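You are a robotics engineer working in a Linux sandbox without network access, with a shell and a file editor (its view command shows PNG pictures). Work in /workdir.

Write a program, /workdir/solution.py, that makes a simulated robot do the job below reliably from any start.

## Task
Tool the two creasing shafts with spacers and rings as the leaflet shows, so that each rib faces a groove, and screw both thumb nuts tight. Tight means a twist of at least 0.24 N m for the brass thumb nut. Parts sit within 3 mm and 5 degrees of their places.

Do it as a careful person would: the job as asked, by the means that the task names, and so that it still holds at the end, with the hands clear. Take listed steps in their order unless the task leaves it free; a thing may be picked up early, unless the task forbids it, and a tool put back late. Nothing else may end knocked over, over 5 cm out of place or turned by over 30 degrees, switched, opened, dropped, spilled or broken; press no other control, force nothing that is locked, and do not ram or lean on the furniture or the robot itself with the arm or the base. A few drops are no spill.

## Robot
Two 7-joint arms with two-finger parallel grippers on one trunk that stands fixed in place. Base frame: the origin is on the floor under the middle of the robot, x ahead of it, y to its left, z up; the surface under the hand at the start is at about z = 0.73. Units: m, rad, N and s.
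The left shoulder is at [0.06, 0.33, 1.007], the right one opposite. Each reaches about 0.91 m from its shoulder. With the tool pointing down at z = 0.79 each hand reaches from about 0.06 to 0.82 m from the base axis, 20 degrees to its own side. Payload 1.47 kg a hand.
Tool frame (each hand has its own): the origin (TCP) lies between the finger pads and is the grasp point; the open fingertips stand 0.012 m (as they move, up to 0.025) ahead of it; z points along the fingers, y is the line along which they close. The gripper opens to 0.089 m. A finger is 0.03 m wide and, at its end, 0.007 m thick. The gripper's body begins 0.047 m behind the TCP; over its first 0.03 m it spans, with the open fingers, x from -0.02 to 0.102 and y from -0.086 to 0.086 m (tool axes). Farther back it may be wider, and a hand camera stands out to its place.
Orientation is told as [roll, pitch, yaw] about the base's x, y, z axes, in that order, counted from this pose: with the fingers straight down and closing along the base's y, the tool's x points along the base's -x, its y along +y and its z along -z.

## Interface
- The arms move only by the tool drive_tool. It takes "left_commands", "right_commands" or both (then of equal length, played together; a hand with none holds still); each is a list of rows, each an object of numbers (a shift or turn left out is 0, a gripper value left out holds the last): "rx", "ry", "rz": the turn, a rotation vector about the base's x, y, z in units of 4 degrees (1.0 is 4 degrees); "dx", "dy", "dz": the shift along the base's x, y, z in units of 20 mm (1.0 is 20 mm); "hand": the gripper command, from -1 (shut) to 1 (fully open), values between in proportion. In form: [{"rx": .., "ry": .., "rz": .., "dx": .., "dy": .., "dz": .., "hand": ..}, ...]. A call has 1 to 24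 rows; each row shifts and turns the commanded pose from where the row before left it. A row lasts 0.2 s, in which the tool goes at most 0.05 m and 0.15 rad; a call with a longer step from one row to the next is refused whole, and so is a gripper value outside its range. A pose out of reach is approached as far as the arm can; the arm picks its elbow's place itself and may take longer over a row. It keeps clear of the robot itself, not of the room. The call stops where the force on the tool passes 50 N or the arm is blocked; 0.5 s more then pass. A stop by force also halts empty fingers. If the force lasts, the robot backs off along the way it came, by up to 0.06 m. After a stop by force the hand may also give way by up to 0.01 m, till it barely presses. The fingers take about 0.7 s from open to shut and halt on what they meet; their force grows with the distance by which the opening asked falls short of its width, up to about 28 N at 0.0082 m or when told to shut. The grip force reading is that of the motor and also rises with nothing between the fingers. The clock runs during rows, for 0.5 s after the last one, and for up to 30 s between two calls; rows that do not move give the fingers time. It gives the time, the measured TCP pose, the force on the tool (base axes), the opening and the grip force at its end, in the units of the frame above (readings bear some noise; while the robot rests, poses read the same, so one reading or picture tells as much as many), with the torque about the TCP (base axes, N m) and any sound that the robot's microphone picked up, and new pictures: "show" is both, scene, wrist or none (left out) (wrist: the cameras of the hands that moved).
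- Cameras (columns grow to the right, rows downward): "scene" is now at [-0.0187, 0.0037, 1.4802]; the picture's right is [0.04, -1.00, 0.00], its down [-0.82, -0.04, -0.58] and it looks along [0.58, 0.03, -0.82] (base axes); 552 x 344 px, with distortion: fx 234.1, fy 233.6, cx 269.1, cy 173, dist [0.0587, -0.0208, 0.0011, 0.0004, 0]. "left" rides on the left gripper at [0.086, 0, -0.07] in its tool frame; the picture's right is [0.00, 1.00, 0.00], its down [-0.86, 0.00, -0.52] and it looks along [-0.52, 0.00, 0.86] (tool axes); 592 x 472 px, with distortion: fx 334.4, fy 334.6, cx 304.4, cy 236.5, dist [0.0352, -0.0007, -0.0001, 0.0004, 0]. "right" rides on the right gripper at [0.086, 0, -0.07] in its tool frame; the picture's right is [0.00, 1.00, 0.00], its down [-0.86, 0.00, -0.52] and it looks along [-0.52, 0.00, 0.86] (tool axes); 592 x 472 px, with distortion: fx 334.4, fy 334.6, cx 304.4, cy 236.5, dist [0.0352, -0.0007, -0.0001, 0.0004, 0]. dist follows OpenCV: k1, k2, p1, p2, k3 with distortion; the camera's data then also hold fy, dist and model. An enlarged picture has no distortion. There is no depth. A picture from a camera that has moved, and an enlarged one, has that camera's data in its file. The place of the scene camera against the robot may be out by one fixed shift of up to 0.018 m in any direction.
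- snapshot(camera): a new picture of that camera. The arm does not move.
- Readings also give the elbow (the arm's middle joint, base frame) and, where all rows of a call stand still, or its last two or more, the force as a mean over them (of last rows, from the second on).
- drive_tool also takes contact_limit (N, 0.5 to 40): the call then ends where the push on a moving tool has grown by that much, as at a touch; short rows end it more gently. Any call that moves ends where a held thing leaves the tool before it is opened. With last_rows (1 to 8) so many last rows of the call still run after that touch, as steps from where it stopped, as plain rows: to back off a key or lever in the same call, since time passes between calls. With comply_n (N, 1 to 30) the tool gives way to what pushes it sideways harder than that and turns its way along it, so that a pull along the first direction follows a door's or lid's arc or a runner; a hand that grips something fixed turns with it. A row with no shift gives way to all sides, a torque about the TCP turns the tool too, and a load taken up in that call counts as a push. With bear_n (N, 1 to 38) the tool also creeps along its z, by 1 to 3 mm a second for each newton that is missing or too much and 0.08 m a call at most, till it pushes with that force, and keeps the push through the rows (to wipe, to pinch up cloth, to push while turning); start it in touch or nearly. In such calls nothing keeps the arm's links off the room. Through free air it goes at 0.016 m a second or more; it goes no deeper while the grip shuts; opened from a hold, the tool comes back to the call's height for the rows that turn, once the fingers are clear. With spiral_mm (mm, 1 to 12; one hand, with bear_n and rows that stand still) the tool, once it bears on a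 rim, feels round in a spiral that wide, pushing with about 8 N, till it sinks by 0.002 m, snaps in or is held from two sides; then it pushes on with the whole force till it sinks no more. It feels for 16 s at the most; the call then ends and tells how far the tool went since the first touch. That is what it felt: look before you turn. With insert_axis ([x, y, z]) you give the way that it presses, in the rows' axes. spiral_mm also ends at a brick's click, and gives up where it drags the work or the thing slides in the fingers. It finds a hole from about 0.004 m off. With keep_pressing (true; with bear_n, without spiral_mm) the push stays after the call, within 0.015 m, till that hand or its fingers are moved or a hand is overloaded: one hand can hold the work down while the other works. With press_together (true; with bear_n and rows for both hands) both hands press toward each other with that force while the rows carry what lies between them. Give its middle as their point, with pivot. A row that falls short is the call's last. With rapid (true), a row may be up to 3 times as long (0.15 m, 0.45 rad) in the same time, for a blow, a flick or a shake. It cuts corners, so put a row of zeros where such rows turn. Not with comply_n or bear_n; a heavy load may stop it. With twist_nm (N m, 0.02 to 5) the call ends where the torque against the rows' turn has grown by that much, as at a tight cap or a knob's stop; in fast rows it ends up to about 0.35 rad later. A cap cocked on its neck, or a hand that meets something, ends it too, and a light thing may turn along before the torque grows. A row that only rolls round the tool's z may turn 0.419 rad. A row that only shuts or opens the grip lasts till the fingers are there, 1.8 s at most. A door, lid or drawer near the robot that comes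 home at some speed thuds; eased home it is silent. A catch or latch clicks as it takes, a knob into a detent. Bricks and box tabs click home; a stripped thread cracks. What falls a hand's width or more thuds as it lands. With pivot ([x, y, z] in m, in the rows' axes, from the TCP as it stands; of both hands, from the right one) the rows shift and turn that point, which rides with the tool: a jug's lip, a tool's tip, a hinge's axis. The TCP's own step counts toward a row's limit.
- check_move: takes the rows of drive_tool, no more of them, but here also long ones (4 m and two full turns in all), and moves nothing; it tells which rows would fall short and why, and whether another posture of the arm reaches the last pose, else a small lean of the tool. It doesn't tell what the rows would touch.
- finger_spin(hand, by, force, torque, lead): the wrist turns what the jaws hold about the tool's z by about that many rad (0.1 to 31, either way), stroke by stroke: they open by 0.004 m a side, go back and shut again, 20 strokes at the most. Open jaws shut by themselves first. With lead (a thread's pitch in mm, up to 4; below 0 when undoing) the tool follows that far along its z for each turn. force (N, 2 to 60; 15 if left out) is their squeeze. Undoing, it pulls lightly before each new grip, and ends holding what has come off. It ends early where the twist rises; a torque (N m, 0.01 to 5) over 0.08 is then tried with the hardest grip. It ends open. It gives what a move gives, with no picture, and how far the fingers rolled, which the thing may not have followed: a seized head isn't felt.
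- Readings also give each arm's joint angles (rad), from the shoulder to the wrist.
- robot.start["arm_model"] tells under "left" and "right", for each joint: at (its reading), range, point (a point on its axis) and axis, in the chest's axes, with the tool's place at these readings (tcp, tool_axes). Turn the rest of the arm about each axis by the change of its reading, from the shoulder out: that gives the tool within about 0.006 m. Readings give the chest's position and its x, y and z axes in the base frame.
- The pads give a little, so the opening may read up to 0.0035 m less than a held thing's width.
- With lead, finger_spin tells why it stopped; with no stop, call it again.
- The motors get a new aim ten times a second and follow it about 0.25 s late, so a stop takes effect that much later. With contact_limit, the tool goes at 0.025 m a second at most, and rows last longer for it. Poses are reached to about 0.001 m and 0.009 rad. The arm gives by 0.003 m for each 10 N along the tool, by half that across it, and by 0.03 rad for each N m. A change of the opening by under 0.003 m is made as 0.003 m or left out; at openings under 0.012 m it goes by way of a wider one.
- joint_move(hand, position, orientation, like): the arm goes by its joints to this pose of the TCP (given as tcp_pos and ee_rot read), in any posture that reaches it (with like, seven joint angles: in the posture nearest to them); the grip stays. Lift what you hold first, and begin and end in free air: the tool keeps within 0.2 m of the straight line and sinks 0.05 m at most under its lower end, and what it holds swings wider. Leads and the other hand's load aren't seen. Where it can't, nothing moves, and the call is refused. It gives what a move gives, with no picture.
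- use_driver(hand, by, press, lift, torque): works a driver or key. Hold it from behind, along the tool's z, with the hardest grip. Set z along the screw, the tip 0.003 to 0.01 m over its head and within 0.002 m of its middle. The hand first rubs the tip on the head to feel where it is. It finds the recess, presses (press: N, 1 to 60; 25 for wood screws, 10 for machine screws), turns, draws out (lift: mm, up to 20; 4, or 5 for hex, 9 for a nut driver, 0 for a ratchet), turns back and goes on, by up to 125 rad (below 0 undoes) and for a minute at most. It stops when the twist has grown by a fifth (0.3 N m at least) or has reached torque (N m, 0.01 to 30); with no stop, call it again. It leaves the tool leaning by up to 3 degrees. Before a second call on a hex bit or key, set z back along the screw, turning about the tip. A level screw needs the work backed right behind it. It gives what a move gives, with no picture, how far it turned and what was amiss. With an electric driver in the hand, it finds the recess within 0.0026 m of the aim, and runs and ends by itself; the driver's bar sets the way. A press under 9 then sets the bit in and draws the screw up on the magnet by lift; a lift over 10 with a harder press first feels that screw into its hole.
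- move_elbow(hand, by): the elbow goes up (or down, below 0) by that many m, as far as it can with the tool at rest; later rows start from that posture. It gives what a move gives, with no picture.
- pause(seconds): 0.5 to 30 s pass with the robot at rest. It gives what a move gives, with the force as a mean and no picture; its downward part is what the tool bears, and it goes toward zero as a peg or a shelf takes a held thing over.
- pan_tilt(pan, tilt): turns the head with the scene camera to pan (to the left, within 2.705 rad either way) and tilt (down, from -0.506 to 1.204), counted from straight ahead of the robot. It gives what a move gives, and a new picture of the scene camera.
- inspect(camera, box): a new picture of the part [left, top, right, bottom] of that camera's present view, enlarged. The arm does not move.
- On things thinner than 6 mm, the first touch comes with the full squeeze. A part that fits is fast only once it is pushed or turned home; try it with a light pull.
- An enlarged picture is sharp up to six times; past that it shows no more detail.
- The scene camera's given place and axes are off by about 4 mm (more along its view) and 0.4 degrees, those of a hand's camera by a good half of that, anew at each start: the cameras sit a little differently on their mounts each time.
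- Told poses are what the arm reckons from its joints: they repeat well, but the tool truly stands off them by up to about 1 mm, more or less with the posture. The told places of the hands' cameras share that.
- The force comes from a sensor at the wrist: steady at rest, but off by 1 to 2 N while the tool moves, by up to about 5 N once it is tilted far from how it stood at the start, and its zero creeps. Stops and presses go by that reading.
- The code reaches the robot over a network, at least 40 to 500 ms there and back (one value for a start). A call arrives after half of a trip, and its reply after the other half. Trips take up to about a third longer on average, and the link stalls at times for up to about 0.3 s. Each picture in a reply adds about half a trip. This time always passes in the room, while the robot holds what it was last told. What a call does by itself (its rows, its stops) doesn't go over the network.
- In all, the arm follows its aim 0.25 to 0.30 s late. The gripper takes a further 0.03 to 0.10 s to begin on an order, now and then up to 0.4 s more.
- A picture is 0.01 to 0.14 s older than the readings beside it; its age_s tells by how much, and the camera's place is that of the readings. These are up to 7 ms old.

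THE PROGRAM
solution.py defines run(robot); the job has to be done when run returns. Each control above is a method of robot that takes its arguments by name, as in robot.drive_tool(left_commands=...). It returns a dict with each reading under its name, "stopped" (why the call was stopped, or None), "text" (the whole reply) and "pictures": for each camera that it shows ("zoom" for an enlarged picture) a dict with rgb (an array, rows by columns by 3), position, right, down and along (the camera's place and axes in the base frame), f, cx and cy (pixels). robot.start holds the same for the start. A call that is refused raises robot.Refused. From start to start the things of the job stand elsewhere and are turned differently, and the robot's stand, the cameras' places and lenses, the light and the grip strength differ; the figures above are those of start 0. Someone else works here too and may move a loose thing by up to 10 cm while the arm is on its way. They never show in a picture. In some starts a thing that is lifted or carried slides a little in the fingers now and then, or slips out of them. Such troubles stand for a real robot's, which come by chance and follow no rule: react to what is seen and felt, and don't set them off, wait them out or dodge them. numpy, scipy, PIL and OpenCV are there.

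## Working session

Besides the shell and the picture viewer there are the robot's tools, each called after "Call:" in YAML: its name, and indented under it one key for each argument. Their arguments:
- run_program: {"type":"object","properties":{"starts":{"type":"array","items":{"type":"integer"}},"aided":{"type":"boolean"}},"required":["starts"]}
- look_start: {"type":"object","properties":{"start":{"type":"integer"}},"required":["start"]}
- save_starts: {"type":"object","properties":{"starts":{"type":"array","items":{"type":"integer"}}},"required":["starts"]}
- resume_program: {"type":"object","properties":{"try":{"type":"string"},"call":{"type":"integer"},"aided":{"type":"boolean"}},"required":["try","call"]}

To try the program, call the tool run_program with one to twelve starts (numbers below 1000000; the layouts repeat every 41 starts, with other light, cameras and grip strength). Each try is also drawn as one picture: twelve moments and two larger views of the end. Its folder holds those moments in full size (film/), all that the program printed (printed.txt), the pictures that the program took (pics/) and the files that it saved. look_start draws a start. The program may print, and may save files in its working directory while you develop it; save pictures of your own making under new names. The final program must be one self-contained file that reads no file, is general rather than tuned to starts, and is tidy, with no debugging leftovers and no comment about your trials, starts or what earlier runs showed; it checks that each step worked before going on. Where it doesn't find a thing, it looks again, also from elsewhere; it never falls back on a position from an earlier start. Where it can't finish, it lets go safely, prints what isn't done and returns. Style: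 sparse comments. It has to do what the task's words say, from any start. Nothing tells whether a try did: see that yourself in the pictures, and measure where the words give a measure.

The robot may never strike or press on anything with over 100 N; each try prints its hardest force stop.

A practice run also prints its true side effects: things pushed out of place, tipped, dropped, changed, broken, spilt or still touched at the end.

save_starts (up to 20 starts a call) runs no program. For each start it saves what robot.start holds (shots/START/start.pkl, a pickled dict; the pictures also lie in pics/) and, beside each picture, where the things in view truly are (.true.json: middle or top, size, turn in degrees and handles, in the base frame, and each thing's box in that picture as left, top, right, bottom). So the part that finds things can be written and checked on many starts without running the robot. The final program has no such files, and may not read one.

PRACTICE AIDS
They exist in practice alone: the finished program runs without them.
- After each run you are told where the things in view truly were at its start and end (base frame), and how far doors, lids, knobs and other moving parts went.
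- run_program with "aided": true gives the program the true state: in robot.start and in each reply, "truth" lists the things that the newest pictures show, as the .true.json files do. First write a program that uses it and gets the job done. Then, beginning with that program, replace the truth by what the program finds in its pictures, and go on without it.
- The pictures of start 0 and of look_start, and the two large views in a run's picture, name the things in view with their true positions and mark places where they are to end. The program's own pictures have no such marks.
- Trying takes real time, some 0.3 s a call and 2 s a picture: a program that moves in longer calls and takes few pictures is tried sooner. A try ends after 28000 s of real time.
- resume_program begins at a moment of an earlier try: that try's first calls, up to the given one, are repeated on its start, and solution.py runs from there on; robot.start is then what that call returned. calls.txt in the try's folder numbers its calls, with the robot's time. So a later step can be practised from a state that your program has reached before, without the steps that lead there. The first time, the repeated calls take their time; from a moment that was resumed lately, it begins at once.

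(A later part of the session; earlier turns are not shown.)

```bash
cd /workdir && cat src/50_arm.py && cat src/00_head.py
```

```text
class Unfinished(Exception):
    pass


class Lost(Exception):
    """The held part has left the fingers."""


def zoom(robot, camera, lens, pose, points, mount):
    """An enlarged view of the points from a camera at a pose."""
    pixels = lens.project(points, pose)
    low = np.clip(pixels.min(axis=0), 0, lens.size - 41)
    high = np.clip(pixels.max(axis=0), low + 40, lens.size - 1)
    return View(robot.inspect(camera=camera, box=[int(v) for v in (*low, *high)])["pictures"]["zoom"], mount)


def between(start, end, shift, angle):
    """Poses along the straight way from start to end, at most shift and angle apart."""
    rotvec = Rotation.from_matrix(end.R @ start.R.T).as_rotvec()
    count = int(max(1, np.ceil(np.linalg.norm(end.p - start.p) / shift), np.ceil(np.linalg.norm(rotvec) / angle)))
    return [Pose(start.p + s * (end.p - start.p), turn(s * rotvec) @ start.R) for s in np.arange(1, count + 1) / count]


def angle_between(a, b):
    return Rotation.from_matrix(a.R @ b.R.T).magnitude()


class Arm:
    def __init__(self, robot, name):
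        self.robot, self.name = robot, name
        self.hold = self.mount = self.cast = None
        self.read(robot.start)
        self.lens = View(robot.start["pictures"][name])
        self.eye = self.pose.inverse() * self.lens.told

    def read(self, reply):
        def get(key):
            return reply[f"{self.name}_{key}"]

        self.pose = Pose(get("tcp_pos"), Rotation.from_euler("xyz", get("ee_rot")).as_matrix() @ FINGERS_DOWN)
        self.width, self.joints = get("gripper_width"), np.array(get("joint angles"))
        self.force, self.torque = np.array(get("wrist_force")), np.array(get("wrist_torque"))
        self.stopped = reply["stopped"]
        self.time = reply["time_s"]  # dbg
        if self.stopped or "reach" in reply["text"]:  # dbg
            log("  stop", self.name, self.pose.p.round(4), self.force, self.torque, self.width, [l[:110] for l in reply["text"].split("\n") if not l.startswith(("left_", "right_", "chest", "head", "time", "left j", "right j"))])  # dbg
        if self.hold and self.width < 0.7 * self.hold.width:
            self.hold = None
            raise Lost

    def drive(self, rows, **options):
        """Plays rows; says whether they ran through without a stop."""
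        for first in range(0, len(rows), 24):
            self.read(self.robot.drive_tool(**{f"{self.name}_commands": rows[first:first + 24]}, **options))
            if self.stopped:
                return False
        return True

    def follow(self, poses, **options):
        rows = []
        for a, b in zip([self.pose] + poses, poses):
            step = np.r_[(b.p - a.p) / 0.02, Rotation.from_matrix(b.R @ a.R.T).as_rotvec(degrees=True) / 4]
            rows.append(dict(zip(("dx", "dy", "dz", "rx", "ry", "rz"), map(float, step))))
        return self.drive(rows, **options)

    def move(self, pose, shift=0.03):
        return self.follow(between(self.pose, pose, shift, 0.14))

    def feel(self, pose, limit, shift=0.02):
        """Goes slowly to a pose and stops at a touch; says whether the way was free."""
        return self.follow(between(self.pose, pose, shift, 0.05), contact_limit=limit)

    def at(self, pose, shift, angle):
        return np.linalg.norm(self.pose.p - pose.p) < shift and angle_between(self.pose, pose) < angle

    def settle(self, pose):
        for _ in range(3):
            self.move(pose)
            if self.at(pose, 0.0005, 0.006):
                break

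    def wind(self, axis, angle, step, **options):
        """Turns clockwise about the upright through a point and sinks with the thread; says whether it went freely."""
        angles = np.linspace(0, angle, 1 + int(np.ceil(angle / step)))[1:]
        start = Pose(-axis) * self.pose
        return self.follow([upright(axis - a * LEAD * UP, -a) * start for a in angles], **options)

    def twist(self, axis):
        """The torque on the tool about the upright through a point."""
        return float(self.torque[2] - np.cross(axis - self.pose.p, self.force)[2])

    def open(self, width):
        self.hold = None
        if abs(width - self.width) > 0.003:
            self.drive([{"hand": float(np.clip(2 * width / WIDEST - 1, -1, 1))}])

    def shut(self, width):
        """Shuts the fingers; says whether they hold something of that width."""
        if not self.drive([{"hand": -1.0}]):
            self.drive([{"dz": 0.1}, {"hand": -1.0}])
        return -0.006 < self.width - width < 0.004

    def within_reach(self, pose):
        """The pose, drawn in or pushed out from the shoulder as far as the arm needs."""
        outward = toward(heading(pose.p - SHOULDERS[self.name]))
        for _ in range(3):
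            length = stretch(self.name, pose)
            pose = Pose(pose.p + (np.clip(length, 0.2, UPPER_ARM + FOREARM - 0.003) - length) * outward, pose.R)
        return pose

    def rise(self, z):
        for _ in range(3):
            way = between(self.pose, raised(self.pose, z), 0.03, 0.14)
            if self.pose.p[2] > z - 0.002 or self.follow([self.within_reach(p) if p.p[2] > z - 0.1 else p for p in way]):
                return
        raise Unfinished(f"the {self.name} hand is caught")

    def travel(self, goal):
        """Goes above everything to a pose, rolling the way round that the wrist allows."""
        goal, start = self.within_reach(goal), self.pose

        def roll(pose):
            return wrap(pose.yaw - heading(pose.p - SHOULDERS[self.name]))

        poses = []
        for s in np.linspace(0, 1, 301):
            p = start.p + s * (goal.p - start.p)
            azimuth = heading(p - SHOULDERS[self.name]) + (1 - s) * roll(start) + s * roll(goal)
            poses.append(self.within_reach(Pose(p, tool_axes(azimuth, (1 - s) * tilt_of(start) + s * tilt_of(goal)))))
        way = [start]
        for pose, after in zip(poses, poses[1:]):
            if np.linalg.norm(after.p - way[-1].p) > 0.04 or angle_between(after, way[-1]) > 0.145:
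                way.append(pose)
        self.follow(way[1:] + [goal])
        astray = not self.at(goal, 0.005, 0.03)
        if astray: log("  ASTRAY", self.name, self.time, self.joints.round(2), posture(self.name, goal).round(2), (self.pose.p - goal.p).round(3))  # dbg
        if astray or (not self.hold and np.abs(self.joints - posture(self.name, goal))[[2, 6]].max() > 0.5):
            self.repose(goal)

    def repose(self, pose):
        angles = Rotation.from_matrix(pose.R @ FINGERS_DOWN).as_euler("xyz")
        try:
            self.read(self.robot.joint_move(hand=self.name, position=pose.p.tolist(), orientation=angles.tolist(),
                                            like=posture(self.name, pose).tolist()))
        except self.robot.Refused as why:
            log("  refused", why)  # dbg
            self.move(pose)

    def rest(self):
        point = RESTS[self.name]
        return Pose(point, tool_axes(heading(point - SHOULDERS[self.name]) - 1.5 * SIDES[self.name], 0))

    def picture(self):
        return self.robot.snapshot(camera=self.name)["pictures"][self.name]

    def look(self, points):
        return zoom(self.robot, self.name, self.lens, self.pose * self.eye, points, self.mount)
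import contextlib
import itertools

import cv2
import numpy as np
from scipy.spatial.transform import Rotation
```

```bash
cd /workdir && sed -n '/def tighten/,/def work/p' dev/src_v3/60_job.py; cat src/40_hand.py src/45_plan.py
```

```text
    def tighten(self, arm, axis, room, idle):
        """Turns on in small steps; gives the highest twist that the nut bore."""
        peak = 0.0
        for _ in range(int(min(room, 0.7) / 0.015)):
            arm.wind(axis, 0.015, 0.015)
            peak = max(peak, arm.twist(axis) - idle)
            log("    tighten", round(arm.twist(axis) - idle, 3), round(arm.pose.yaw, 3), arm.force, arm.width)  # dbg
            if peak > FIRM:
                break
        return peak

    def screw(self, shaft):
        """Runs the nut on a shaft down in strokes and tightens it."""
        bench = self.bench
        plan = plan_strokes(bench, shaft, self.busy)
        if plan is None:
            raise Unfinished(f"no hand can turn the nut on the {shaft} shaft")
        hand, hold, first, stroke = plan
        log("strokes", hand, hold.tilt, round(first, 2), round(stroke, 2))  # dbg
        arm = self.engage(hand)
        seat, foot = bench.shaft(shaft, bench.stacks[shaft]), bench.shaft(shaft, TIP - MOUTH)
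        arm.open(hold.opening)
        arm.travel(raised(hold.tool(foot, first), self.carry))
        arm.move(hold.tool(foot + 0.035 * UP, first))
        nut = self.on_shaft(arm, NUT, foot + NUT.height * UP)
        if nut is None:
            raise Unfinished(f"the nut is not seen on the {shaft} shaft")
        foot[:2] = nut.pose.p[:2]
        arm.travel(hold.tool(foot + 0.035 * UP, first))
        arm.feel(hold.tool(foot, first), 8, 0.005)

        def gone():
            return (first - arm.pose.yaw + 0.3) % (2 * np.pi) - 0.3

        turned = twist = 0.0
        while twist < TIGHT:
            if turned > 1.6 * RUN:
                raise Unfinished(f"the nut on the {shaft} shaft does not get tight")
            arm.settle(hold.tool(foot, first))
            idle = arm.twist(foot)
            tare = arm.force  # dbg
            if not arm.shut(NUT.width):
                raise Unfinished(f"the nut on the {shaft} shaft could not be gripped")
            log("  grip", (arm.force - tare).round(1), arm.width)  # dbg
            brisk = np.clip(RUN - 5 - turned, 0, stroke)
            if not (arm.wind(foot, brisk, 0.14, twist_nm=0.13) and arm.wind(foot, stroke - brisk, 0.05, twist_nm=0.13)):
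                twist = self.tighten(arm, foot, stroke - gone(), idle)
            angle = gone()
            turned += max(angle, 1.0)
            foot[2] = max(foot[2] - angle * LEAD, seat[2])
            log("  turned", round(turned, 1), round(1000 * (foot[2] - seat[2]), 1), round(arm.twist(foot) - idle, 3), (arm.force - tare).round(1), arm.time)  # dbg
            arm.open(NUT.width + 0.011)
            if twist < TIGHT:
                back = np.linspace(first - angle, first, 2 + int(abs(angle) / 0.4))[1:]
                arm.follow([hold.tool(foot, azimuth) for azimuth in back], rapid=True)
        arm.move(Pose(arm.pose.p + 0.035 * UP, arm.pose.R))
        seen = self.on_shaft(arm, NUT, np.r_[foot[:2], seat[2] + NUT.height])
        arm.rise(self.carry)
        if seen is None:
            raise Unfinished(f"the nut on the {shaft} shaft is tight but not down on the spacer")

    def work(self):
SIDES = {"left": 1, "right": -1}
SHOULDERS = {hand: np.array([0.06, 0.33 * side, 1.007]) for hand, side in SIDES.items()}
RESTS = {hand: np.array([0.28, 0.56 * side, 1.08]) for hand, side in SIDES.items()}
OTHER = {"left": "right", "right": "left"}
UPPER_ARM, FOREARM, FLANGE, CRANK = 0.29767, 0.35116, 0.2468, 0.076
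FINGERS_DOWN = np.diag([-1.0, 1.0, -1.0])
UP = np.array([0.0, 0.0, 1.0])
WIDEST = 0.089
SPARE = 0.003  # between the fingertips and what a part lies on


def fingertip(width):
    """How far the fingertips stand ahead of the TCP."""
    return np.sqrt(0.055 ** 2 - (width / 2 - 0.009035) ** 2) - 0.03


def tool_axes(azimuth, tilt):
    """Axes of a tool that points down, its camera's side heading to azimuth and raised by tilt."""
    c, s, ct, st = np.broadcast_arrays(np.cos(azimuth), np.sin(azimuth), np.cos(tilt), np.sin(tilt))
    rows = [(c * ct, s, c * st), (s * ct, -c, s * st), (st, 0 * c, -ct)]
    return np.stack([np.stack(row, -1) for row in rows], -2)


def tilt_of(tool):
    return float(np.arcsin(tool.R[2, 0]))


def wrist(hand, tool):
    """Where the wrist joint lies, and the roll of the tool from the stance with its camera outermost."""
    hub = tool.p - FLANGE * tool.R[..., 2]
    local = np.einsum("...i,...ij->...j", hub - SHOULDERS[hand], tool.R)
    outward = np.einsum("...ij,...j->...i", tool.R[..., :2], unit(local[..., :2]))
    return hub - CRANK * outward, np.arctan2(local[..., 1], local[..., 0])


def stretch(hand, tool):
    return np.linalg.norm(wrist(hand, tool)[0] - SHOULDERS[hand], axis=-1)


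def slack(hand, tool):
    """How well tool poses lie within an arm's range and away from the other arm; below zero they don't."""
    length = stretch(hand, tool)
    margins = [UPPER_ARM + FOREARM - length, length - 0.16, 0.1 * (2.85 - np.abs(wrist(hand, tool)[1]))]
    margins += [np.linalg.norm((tool.p - at[OTHER[hand]])[..., :2], axis=-1) - 0.27 for at in (SHOULDERS, RESTS)]
    return np.min(margins, axis=0)


def posture(hand, tool):
    """Joint angles that come near a tool pose with the elbow upright."""
    point, roll = wrist(hand, tool)
    span_to = point - SHOULDERS[hand]
    cosine = (span_to @ span_to - UPPER_ARM ** 2 - FOREARM ** 2) / (2 * UPPER_ARM * FOREARM)
    bend = np.arccos(np.clip(cosine, -1, 1))
    lift = np.arctan2(np.hypot(*span_to[:2]), span_to[2]) - np.angle(UPPER_ARM + FOREARM * np.exp(1j * bend)) - 0.1773
    elbow = bend + 0.3998
    pitch = np.pi - lift - elbow - np.arcsin(tool.R[:, 2] @ toward(heading(span_to)))
    return np.array([-SIDES[hand] * heading(span_to), lift, 0, elbow, 0, pitch, SIDES[hand] * roll])


def hand_boxes(width):
    """The hand in its own frame as boxes, each from and to in x, |y| and z."""
    half = width / 2
    return np.array([(-0.0155, 0.0155, half, half + 0.009, 0.008, fingertip(width)),
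                     (-0.0155, 0.0155, half, half + 0.015, -0.025, 0.008),
                     (-0.02, 0.02, 0.016, 0.06 + 0.34 * width, -0.08, -0.025),
                     (-0.042, 0.042, -1, 0.057, -0.15, -0.043),
                     (-0.062, 0.0, -1, 0.022, -0.125, -0.078),
                     (0.0, 0.117, -1, 0.03, -0.125, -0.058),
                     (-0.058, 0.058, -1, 0.058, -0.29, -0.15)])


def clearance(hand, tool, width, balls):
    """Least gap between obstacles and the hand or forearm, for each of a row of tool poses."""
    local = np.einsum("kni,kij->knj", balls[:, :3] - tool.p[:, None], tool.R, optimize=True)
    local[..., 1] = np.abs(local[..., 1])
    gaps = [np.linalg.norm(np.maximum(np.maximum(box[::2] - local, local - box[1::2]), 0), axis=2)
            for box in hand_boxes(width)]
    point = wrist(hand, tool)[0]
    for back in np.arange(0, 0.25, 0.06):
        middle = point + back * unit(SHOULDERS[hand] - point)
        gaps.append(np.linalg.norm(balls[:, :3] - middle[:, None], axis=2) - 0.065)
    return (np.min(gaps, axis=0) - balls[:, 3]).min(axis=1, initial=1.0)


class Hold:
    """How a part sits in the fingers: upright at a tilt of the tool, with its foot at a point of the tool."""

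    def __init__(self, kind, tilt, foot=None, spin=0.0, width=None):
        self.kind, self.tilt, self.spin, self.width = kind, tilt, spin, width or kind.width
        self.opening = self.width + 0.016
        if foot is None:
            aside = np.clip(-0.02 * tilt, -0.009, 0.009)
            rise = max(0.004 if kind is NUT else SPARE, kind.height - 0.014) + (0.0155 - abs(aside)) * abs(np.sin(tilt))
            foot = np.array([aside, 0, fingertip(kind.width)]) - rise * tool_axes(0, tilt)[2]
        self.foot = foot

    @classmethod
    def above(cls, kind, tilt, middle, height, width):
        """The hold in which a point of the tool, the part's middle, is at a height above the foot."""
        return cls(kind, tilt, middle - height * tool_axes(0, tilt)[2], width=width)

    def tool(self, foot, azimuth):
        axes = tool_axes(azimuth, self.tilt)
        return Pose(foot - axes @ self.foot, axes)

    def part(self, tool):
        axes = tool.R @ tool_axes(0, self.tilt).T @ turn([0, 0, self.spin])
        return Pose(tool(self.foot) + self.kind.height * axes[:, 2], axes)

    def seen_as(self, tool, part):
        """This hold, corrected by a sight of the part."""
        axes = tool_axes(0, self.tilt) @ tool.R.T @ part.pose.R
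        tilt = self.tilt + np.arctan2(axes[0, 2], axes[2, 2])
        spin = heading((tool_axes(0, tilt) @ tool.R.T @ part.pose.R)[:, 0]) if part.marked else self.spin
        return Hold(self.kind, tilt, tool.inverse()(part.foot), spin)

    def hover(self, tip, azimuth):
        """The tool pose above a shaft from which its tip is seen past the part."""
        aside = np.stack([np.cos(azimuth), np.sin(azimuth), 0 * azimuth], -1) * (0.018 + 0.045 * max(self.tilt, 0))
        return self.tool(tip + 0.04 * UP - aside, azimuth)

    def deepest(self, tip, seat):
        """The lowest place of the part's foot on a shaft: its seat, or where the tip nears the palm."""
        return np.r_[tip[:2], max(seat, tip[2] - (self.foot[2] + 0.04) / np.cos(self.tilt))]


def raised(tool, z):
    p = np.array(tool.p)
    p[..., 2] = z
    return Pose(p, tool.R)
TILTS = (0.0, 0.06, 0.12, -0.12, 0.19, 0.27, -0.25, 0.38, -0.38, 0.5)
STEEPEST = 1.05
AZIMUTHS = np.linspace(0, 2 * np.pi, 32, endpoint=False)
# To the pads a ring is eight-sided: a grip between a corner and a side lets it snap round.
FACET_COSTS = np.tile([0.4, 2.5, 0.0, 2.5], 8)
# Rings are set a little ahead in their play, because the nut drags them round.
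AHEAD = 0.03
HANDS = tuple(SIDES)
CLEAR, CARRY = 0.115, 0.222


class Move:
    """A part, the hand and hold that take it, and where it goes: onto the shaft or first to a spot of the mat."""

    def __init__(self, cost, part, hand, hold, take, give, spot=None, release=None):
        self.cost, self.part, self.hand, self.hold = cost, part, hand, hold
        self.take, self.give, self.spot, self.release = take, give, spot, release


def stance_costs(hand, tools, width, balls):
    """Cost of each azimuth, given rows of tool poses that must be reached, the lowest row first."""
    room = np.min([slack(hand, tool) for tool in tools], axis=0)
    costs = np.full(len(room), np.inf)
    able = room > 0.004
    if able.any():
        gap = clearance(hand, Pose(tools[0].p[able], tools[0].R[able]), width, balls)
        crowding = np.select([gap > 0.002, gap > -0.002], [2 * ramp(gap, 0.012, 0.002), 20 - 2000 * gap], np.inf)
        costs[able] = crowding + ramp(room[able], 0.03, 0.004)
    return costs


def tilt_cost(tilt):
    return max(3 * tilt, -4 * tilt)


def table_costs(hand, hold, foot, azimuths, balls):
    low = hold.tool(foot, np.asarray(azimuths))
    return stance_costs(hand, [low, raised(low, foot[2] + CLEAR)], hold.opening, balls)


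def mat_costs(bench, part, foot, azimuths):
    """Costs by hand, tilt and azimuth of holding a part while it stands at a place of the table."""
    balls = bench.obstacles(foot, part)
    return np.array([[table_costs(hand, Hold(part.kind, tilt), foot, azimuths, balls) + tilt_cost(tilt)
                      for tilt in TILTS] for hand in HANDS])


def shaft_costs(bench, hand, hold, shaft, azimuths):
    tip, azimuths = bench.shaft(shaft, TIP), np.asarray(azimuths)
    low = hold.tool(hold.deepest(tip, bench.shaft(shaft, bench.stacks[shaft])[2]), azimuths)
    tools = [low, hold.tool(tip, azimuths), hold.hover(tip, azimuths)]
    costs = stance_costs(hand, tools, hold.opening, bench.obstacles(tip, shaft))
    return costs + tilt_cost(hold.tilt) + 9 * (hold.tilt > 0.4)


def best_by_turn(first, second):
    """For each turn of the part between two places, the least cost and its hand, tilt and first azimuth."""
    flat = np.stack([(first + np.roll(second, -k, axis=2)).ravel() for k in range(len(AZIMUTHS))])
    return flat.min(axis=1), np.column_stack(np.unravel_index(flat.argmin(axis=1), first.shape))


def plan_part(bench, part, shaft, effort, detour):
    """Ways for an upright part onto a shaft, either straight or by way of a spot of the mat."""
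    keyed = part.kind.keyed
    azimuths = AZIMUTHS + keyed * part.pose.yaw
    offset = keyed * (bench.stand.yaw + AHEAD - part.pose.yaw)
    take = mat_costs(bench, part, part.foot, azimuths) + keyed * FACET_COSTS
    take += np.array([[effort(hand, azimuths)] for hand in HANDS])
    give = np.array([[shaft_costs(bench, hand, Hold(part.kind, tilt), shaft, azimuths + offset)
                      for tilt in TILTS] for hand in HANDS])
    turns = np.arange(len(AZIMUTHS))
    turning = 0.05 * np.abs(wrap(AZIMUTHS))
    legs = []
    if not detour:
        costs, ways = best_by_turn(take, give)
        legs.append((np.where(turns == 0, costs, np.inf) if keyed else costs + turning, ways, offset, None))
    for spot in bench.free_spots(part)[:14] if detour else ():
        there = mat_costs(bench, part, spot, azimuths)
        costs, ways = best_by_turn(take - 0.7 * keyed * FACET_COSTS, there)
        onward = best_by_turn(there, give + keyed * FACET_COSTS)[0]
        legs.append((costs + turning + (onward[-turns] if keyed else onward.min()) + 2.5, ways, 0.0, spot))
    moves = []
    for costs, ways, offset, spot in legs:
        k = costs.argmin()
        h, t, a = ways[k]
        give_at = azimuths[a] + AZIMUTHS[k] + offset
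        moves.append(Move(costs[k], part, HANDS[h], Hold(part.kind, TILTS[t]), azimuths[a], give_at, spot))
    return moves


def plan_release(bench, hand, hold, but=None):
    """The cost, spot and azimuth at which a hand best sets down what it holds."""
    options = [(np.inf, None, None)]
    for spot in bench.free_spots(but)[:40]:
        outward, distance = heading(spot - SHOULDERS[hand]), np.linalg.norm((spot - SHOULDERS[hand])[:2])
        steep = hold.tilt > 0.55
        if not steep or distance > 0.44:
            azimuths = outward + (span(0.4, 0.2) if steep else span(1.5, 0.5))
            costs = table_costs(hand, hold, spot, azimuths, bench.obstacles(spot, but, 0.4))
            costs += 2 * steep * np.abs(azimuths - outward)
            rank = 0.03 * len(options) + 10 * max(distance - 0.55, 0) + 2 * (bench.from_shafts(spot) < 0.145)
            options.append((costs.min() + rank, spot, azimuths[costs.argmin()]))
    return min(options, key=lambda option: option[0])


def plan_righting(bench, part, effort, whim):
    """Ways to set a toppled part on its foot, or an inverted nut on its rim, by tilting the hand.

    Where the hand cannot tilt far enough, it takes the part as it lies to a better spot.
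    """
    kind, lean, facing = part.kind, part.pose.lean, heading(part.axis)
    foot = np.r_[part.middle[:2], bench.floor(part)]
    height, aside = part.middle[2] - foot[2], 0.004 * part.flat
    if part.flat:
        ways = [(azimuth, np.pi / 2, kind.width) for azimuth in AZIMUTHS[::2]]
    else:
        ways = [(facing, lean, kind.width), (facing + np.pi, np.pi if kind is NUT else np.pi - lean, kind.width)]
    if abs(part.axis[2]) < 0.3:
        ways += [(facing + side * np.pi / 2, np.pi, kind.height) for side in (-1, 1)]
    balls, moves = bench.obstacles(foot, part), []
    for hand, (take, angle, width) in itertools.product(HANDS, ways):
        options = []
        for tilt in (-0.52, *TILTS):
            depth = (height - SPARE - abs((0.0155 + np.sign(tilt) * aside) * np.sin(tilt))) / np.cos(tilt)
            middle = np.array([aside, 0, fingertip(width) - min(depth, 0.011)])
            hold = release = Hold.above(kind, tilt, middle, height, width)
            cost = table_costs(hand, hold, foot, [take], balls)[0] + effort(hand, np.array([take]))[0] + 3
            short = max(tilt + angle - STEEPEST, 0)
            if short < (0.05 if part.flat else 0.65):
                steep = tilt + angle - short
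                corner = (0.0155 + aside) * abs(np.sin(steep)) + min(depth, 0.011) * np.cos(steep)
                drop = max(kind.resting(np.pi / 2 if part.flat else short), corner)
                release = Hold.above(kind, steep, middle, drop, width)
            cost += 8 + 5 * whim + tilt_cost(tilt) if release is hold else 2 * abs(short - 0.15 * (not part.flat))
            options.append(Move(cost, part, hand, hold, take, None, None, release))
        moves.append(min(options, key=lambda move: move.cost))
    moves = [move for move in sorted(moves, key=lambda move: move.cost)[:5] if np.isfinite(move.cost)]
    for move in moves:
        more, move.spot, move.give = plan_release(bench, move.hand, move.release, part)
        move.cost += more
    return moves


def plan_move(bench, parts, shaft, busy, tool, whim):
    """The best move for any of the parts; the busy hand and its stance are favoured, and whim varies the choice."""
    def effort(hand, azimuths):
        cost = 0.08 * np.abs(wrap(azimuths - tool.yaw)) if hand == busy else 0.8
        return cost + min(0.4 * whim, 1.5) * np.cos(azimuths - 2.4 * whim) ** 2

    def rank(move):
        part = move.part
        hemmed_in = part.upright and bench.from_shafts(part.middle) < 0.1
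        return move.cost + 0.5 * part.distance(tool.p) + 20 * max(0.65 - part.merit, 0) - 6 * hemmed_in

    moves = [move for part in parts if not part.upright for move in plan_righting(bench, part, effort, whim)]
    for detour in (False, True):
        moves += [move for part in parts if part.upright for move in plan_part(bench, part, shaft, effort, detour)]
        best = min((move for move in moves if np.isfinite(move.cost)), key=rank, default=None)
        if best and best.cost < 4.0:
            break
    return best


def plan_squaring(bench, ring, busy):
    """Moves that close the pads on the sides of a ring on a shaft with the palm beside the shaft, the best first."""
    kind, azimuths = ring.kind, bench.stand.yaw + AHEAD + AZIMUTHS[2::4]
    balls, moves = bench.obstacles(ring.foot, within=0.3), []
    for hand, tilt in itertools.product(HANDS, (0.0, 0.38, STEEPEST)):
        middle = np.array([-0.006 * tilt, 0, fingertip(kind.width) - 0.0085])
        hold = Hold.above(kind, tilt, middle, kind.height / 2, kind.width)
        off = np.abs(wrap(azimuths - heading(ring.foot - SHOULDERS[hand])))
        costs = table_costs(hand, hold, ring.foot, azimuths, balls) + tilt_cost(tilt) + 0.8 * (hand != busy)
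        if tilt == STEEPEST:
            cramped = stretch(hand, hold.tool(ring.foot, azimuths)) < 0.22
            costs = np.where((off > 1.3) | cramped, np.inf, costs + off)
        moves += [Move(cost, ring, hand, hold, azimuth, None) for cost, azimuth in zip(costs, azimuths) if cost < 20]
    return sorted(moves, key=lambda move: move.cost)


def plan_strokes(bench, shaft, busy):
    """The hand, hold, first azimuth and angle of the longest strokes that can be given to a nut."""
    seat = bench.shaft(shaft, bench.stacks[shaft])
    balls, options = bench.obstacles(seat, shaft), []
    for hand in HANDS:
        azimuths = heading(seat - SHOULDERS[hand]) + span(2.7, 0.1)
        for tilt in TILTS[:7]:
            hold = Hold(NUT, tilt)
            tools = [hold.tool(seat + height * UP, azimuths) for height in (0, 0.035)]
            free = stance_costs(hand, tools, hold.opening, balls) < 2.0
            edges = np.flatnonzero(np.diff(np.r_[0, free, 0])).reshape(-1, 2)
            for low, high in edges:
                merit = 0.1 * (high - low) - 4 * abs(tilt) + 0.7 * (hand == busy)
                if high - low > 7:
                    options.append((merit, hand, hold, azimuths[high - 1], 0.1 * (high - low - 1)))
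    return max(options, key=lambda option: option[0])[1:] if options else None
```

```bash
cd /workdir && cat src/55_debug.py; cat dev/build.py; ls runs/026*/ | head -40; grep -h -E "square|squeezed|YAW after|seated (rib|groove)" runs/026_start11/log.txt | head -60
```

```text
import pickle as _pk
_LOG = open("log.txt", "w") if __name__ != "lib" else None
def log(*words):
    print(*words, file=_LOG, flush=True)
def _plain(a):
    if isinstance(a, View): return ("view", a.told.p, a.c, a.camera.p, a.camera.R)
    if isinstance(a, Pose): return ("pose", a.p, a.R)
    if isinstance(a, Kind): return ("kind", a.name)
    return ("raw", a)
def _dumped(f, name):
    def g(*args):
        with open("dump.pkl", "ab") as o: _pk.dump((name, [_plain(a) for a in args if not callable(a) or isinstance(a, Pose)]), o)
        return f(*args)
    return g
if __name__ != "lib":
    for _n in ("measure_held", "measure_seated", "measure_tip", "measure_stray", "find_parts"):
        globals()[_n] = _dumped(globals()[_n], _n)

import io as _io, base64 as _b64, zlib as _zl
STATE = None
class Counted:
    def __init__(self, robot):
        self._r, self.n, self.Refused, self.start = robot, 0, robot.Refused, robot.start
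        if STATE:
            pics = {c: self.snapshot(camera=c)["pictures"][c] for c in ("left", "right", "scene")}
            self.start = dict(self.pause(seconds=0.5)); self.start["pictures"] = pics
    def __getattr__(self, k):
        f = getattr(self._r, k)
        def g(**a):
            self.n += 1
            self.last = f(**a)
            return self.last
        return g
class _P(_pk.Pickler):
    def persistent_id(self, o):
        if isinstance(o, Kind): return ("kind", o.name)
        if isinstance(o, Pose): return ("pose", o.p.tolist(), o.R.tolist())
        if isinstance(o, Part): return ("part", o.kind.name, o.pose.p.tolist(), o.pose.R.tolist(), o.marked, o.support, o.merit)
class _U(_pk.Unpickler):
    def persistent_load(self, i):
        K = {k.name: k for k in KINDS}
        if i[0] == "kind": return K[i[1]]
        if i[0] == "pose": return Pose(i[1], i[2])
        p = Part(K[i[1]], Pose(i[2], i[3]), i[4], i[5]); p.merit = i[6]; return p
def checkpoint(job):
    b = dict(job.bench.__dict__); b["mat"] = b["mat"][::7]
    d = dict(bench=b, todo=job.todo, busy=job.busy, scene_mount=job.scene_mount, arms={n: (a.mount, a.cast) for n, a in job.arms.items()})
    o = _io.BytesIO(); _P(o).dump(d)
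    name = "state_%02d_%d.txt" % (16 - len(job.todo), job.robot.n)
    log("checkpoint", name, job.todo[0][0].name, job.todo[0][1])
    with open("states.txt", "a") as f: f.write(name + " " + _b64.b64encode(_zl.compress(o.getvalue())).decode() + "\n")
def resumed(job):
    if STATE:
        d = _U(_io.BytesIO(_zl.decompress(_b64.b64decode(STATE)))).load()
        job.bench.__dict__.update(d["bench"]); job.todo, job.busy, job.scene_mount = d["todo"], d["busy"], d["scene_mount"]
        for n, a in job.arms.items(): a.mount, a.cast = d["arms"][n]
        job.scene = View(job.robot.start["pictures"]["scene"], job.scene_mount)
    return job

def yaws(job, arm, tag, fresh=True):
    if "truth" not in job.robot.start: return
    t = (job.robot.snapshot(camera=arm.name) if fresh else job.robot.last).get("truth") or []
    if isinstance(t, dict): t = sum([v if isinstance(v, list) else v.get("things", []) for v in t.values()], [])
    out = [(q["name"][:3], q["centre"][2], round(float(np.degrees(wrap(np.radians(q["yaw"]) - job.bench.stand.yaw))), 1)) for q in t if "ring" in q["name"] and job.bench.from_shafts(np.array(q["centre"])) < 0.05 and q["centre"][2] > 0.76]
    mine = arm.hold and round(float(np.degrees(wrap(arm.pose.yaw + arm.hold.spin - job.bench.stand.yaw))), 1)
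    log("  YAW", tag, sorted(out), "mine", mine, "facet", arm.hold and round(float(np.degrees(arm.hold.spin)) % 45, 1), arm.width, arm.force, arm.torque)
import glob,sys,re
parts=[open(f).read().strip('\n') for f in sorted(glob.glob('/workdir/src/*.py')) if not ('final' in sys.argv and 'debug' in f)]
s='\n\n\n'.join(parts)+'\n'
if 'final' in sys.argv:
    s='\n'.join(l for l in s.split('\n') if not l.rstrip().endswith('# dbg'))
    s=s.replace('# final: ','')
    s=re.sub(r'\n{4,}','\n\n\n',s)
if 'state' in sys.argv:
    i=sys.argv.index('state'); run,step=sys.argv[i+1],int(sys.argv[i+2])
    name,blob=[l.split() for l in open(f'/workdir/runs/{run}/states.txt') if l.startswith('state_%02d_'%step)][0]
    s=s.replace('STATE = None','STATE = %r'%blob); print(name)
compile(s,'solution.py','exec')
open('/workdir/solution.py','w').write(s); print(len(s.split('\n')),'lines')
runs/026_start10/:
calls.txt
dump.pkl
film
film.png
log.txt
pics
printed.txt
solution.py
states.txt

runs/026_start11/:
calls.txt
dump.pkl
film
film.png
log.txt
pics
printed.txt
solution.py
states.txt

runs/026_start17/:
calls.txt
dump.pkl
film
film.png
log.txt
pics
printed.txt
solution.py
states.txt

runs/026_start18/:
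calls.txt
dump.pkl
film
film.png
log.txt
pics
  YAW after [] mine None facet None 0.0464 [-0.1  0.   0.4] [ 0.    0.   -0.01]
  YAW after [] mine None facet None 0.0464 [0.3 0.1 0.4] [-0.04  0.05  0.  ]
  seated groove ring 0.95 0.95 [-0.5  0.2  0.4] -1.2 231.2
  YAW after [('gro', 0.775, -0.9)] mine None facet None 0.06 [ 0.4 -0.2 -0.5] [0.03 0.07 0.  ]
square right 1.05 -0.25 4.6
  squeezed 0.0445 [-2.3 -0.1  0. ] [ 0.24 -0.15  0.21] [0.  0.2 0.2] [ 1.07  0.82 -0.24  2.21  0.42 -0.86  0.13] [ 0.67  0.7   0.    2.26  0.   -0.82  0.98]
  seated groove ring 0.92 0.92 [-1.2 -1.  -1.8] -0.1 260.5
  YAW after [('gro', 0.775, 2.1)] mine None facet None 0.0638 [ 0.5 -0.3 -0.8] [ 0.03  0.08 -0.01]
  seated rib ring 0.99 0.99 [ 0.1  0.1 -0.8] 0.3 318.1
  YAW after [('gro', 0.775, 2.1), ('rib', 0.775, 0.1)] mine None facet None 0.06 [ 0.   0.3 -0.1] [-0.07 -0.01 -0.01]
  YAW after [('gro', 0.775, 2.1), ('rib', 0.775, 0.1)] mine None facet None 0.0471 [0.  0.1 0.2] [-0.04  0.    0.  ]
  YAW after [('gro', 0.775, 2.1), ('rib', 0.775, 0.1)] mine None facet None 0.0467 [ 0.2  0.4 -0.8] [-0.07  0.05 -0.01]
  seated groove ring 0.97 0.97 [ 0.  -0.4  0.1] 0.4 427.5
  YAW after [('gro', 0.775, 2.1), ('gro', 0.819, 1.1), ('rib', 0.775, 0.1)] mine None facet None 0.06 [ 0.6  0.1 -1.5] [-0.03  0.1  -0.01]
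  seated rib ring 0.98 0.98 [ 0.2 -0.8 -0.4] 1.7 474.1
  YAW after [('gro', 0.775, 2.1), ('gro', 0.819, 1.1), ('rib', 0.775, 0.1), ('rib', 0.819, 2.1)] mine None facet None 0.06 [ 0.1  0.4 -0.4] [-0.08 -0.01  0.01]
  YAW after [('gro', 0.775, 2.1), ('gro', 0.819, 1.1), ('rib', 0.775, 0.1), ('rib', 0.819, 2.1)] mine None facet None 0.0464 [-0.5  0.2 -0.2] [-0.06 -0.06  0.  ]
  YAW after [('gro', 0.775, 2.1), ('gro', 0.819, 1.1), ('rib', 0.775, 0.1), ('rib', 0.819, 2.1)] mine None facet None 0.0464 [ 0.2  0.1 -0.9] [-0.02  0.05 -0.02]
  seated groove ring 0.97 0.97 [-0.3 -0.5 -0.1] 2.2 578.0
  YAW after [('gro', 0.775, 2.1), ('gro', 0.819, 1.1), ('gro', 0.853, 2.1), ('rib', 0.775, 0.1), ('rib', 0.819, 2.1)] mine None facet None 0.06 [ 0.4  0.1 -0.9] [-0.01  0.07 -0.01]
  seated rib ring 0.97 0.97 [ 0.6 -0.7 -0.6] 2.2 626.0
  YAW after [('gro', 0.775, 2.1), ('gro', 0.819, 1.1), ('gro', 0.853, 2.1), ('rib', 0.775, 0.1), ('rib', 0.819, 2.1), ('rib', 0.853, 2.1)] mine None facet None 0.06 [-0.3  0.7 -0.2] [-0.12 -0.03  0.01]
  YAW after [('gro', 0.775, 2.1), ('gro', 0.819, 1.1), ('gro', 0.853, 2.1), ('rib', 0.775, 0.1), ('rib', 0.819, 2.1), ('rib', 0.853, 2.1)] mine None facet None 0.0464 [0.2 0.3 0. ] [-0.07  0.03  0.01]
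  YAW after [('gro', 0.775, 2.1), ('gro', 0.819, 1.1), ('gro', 0.853, 2.1), ('rib', 0.775, 0.1), ('rib', 0.819, 2.1), ('rib', 0.853, 2.1)] mine None facet None 0.0467 [ 0.   0.4 -0.3] [-0.07  0.02  0.01]
  YAW after [('gro', 0.775, 2.1), ('gro', 0.819, 1.1), ('gro', 0.853, 2.1), ('rib', 0.775, 0.1), ('rib', 0.819, 2.1), ('rib', 0.853, 2.1)] mine None facet None 0.0483 [-0.1  0.2 -0.7] [-0.04  0.01  0.01]
  YAW after [('gro', 0.775, 2.1), ('gro', 0.819, 1.1), ('gro', 0.853, 2.1), ('rib', 0.775, 0.1), ('rib', 0.819, 2.1), ('rib', 0.853, 2.1)] mine None facet None 0.0524 [-0.1  0.4 -0.2] [-0.06 -0.01  0.01]
```

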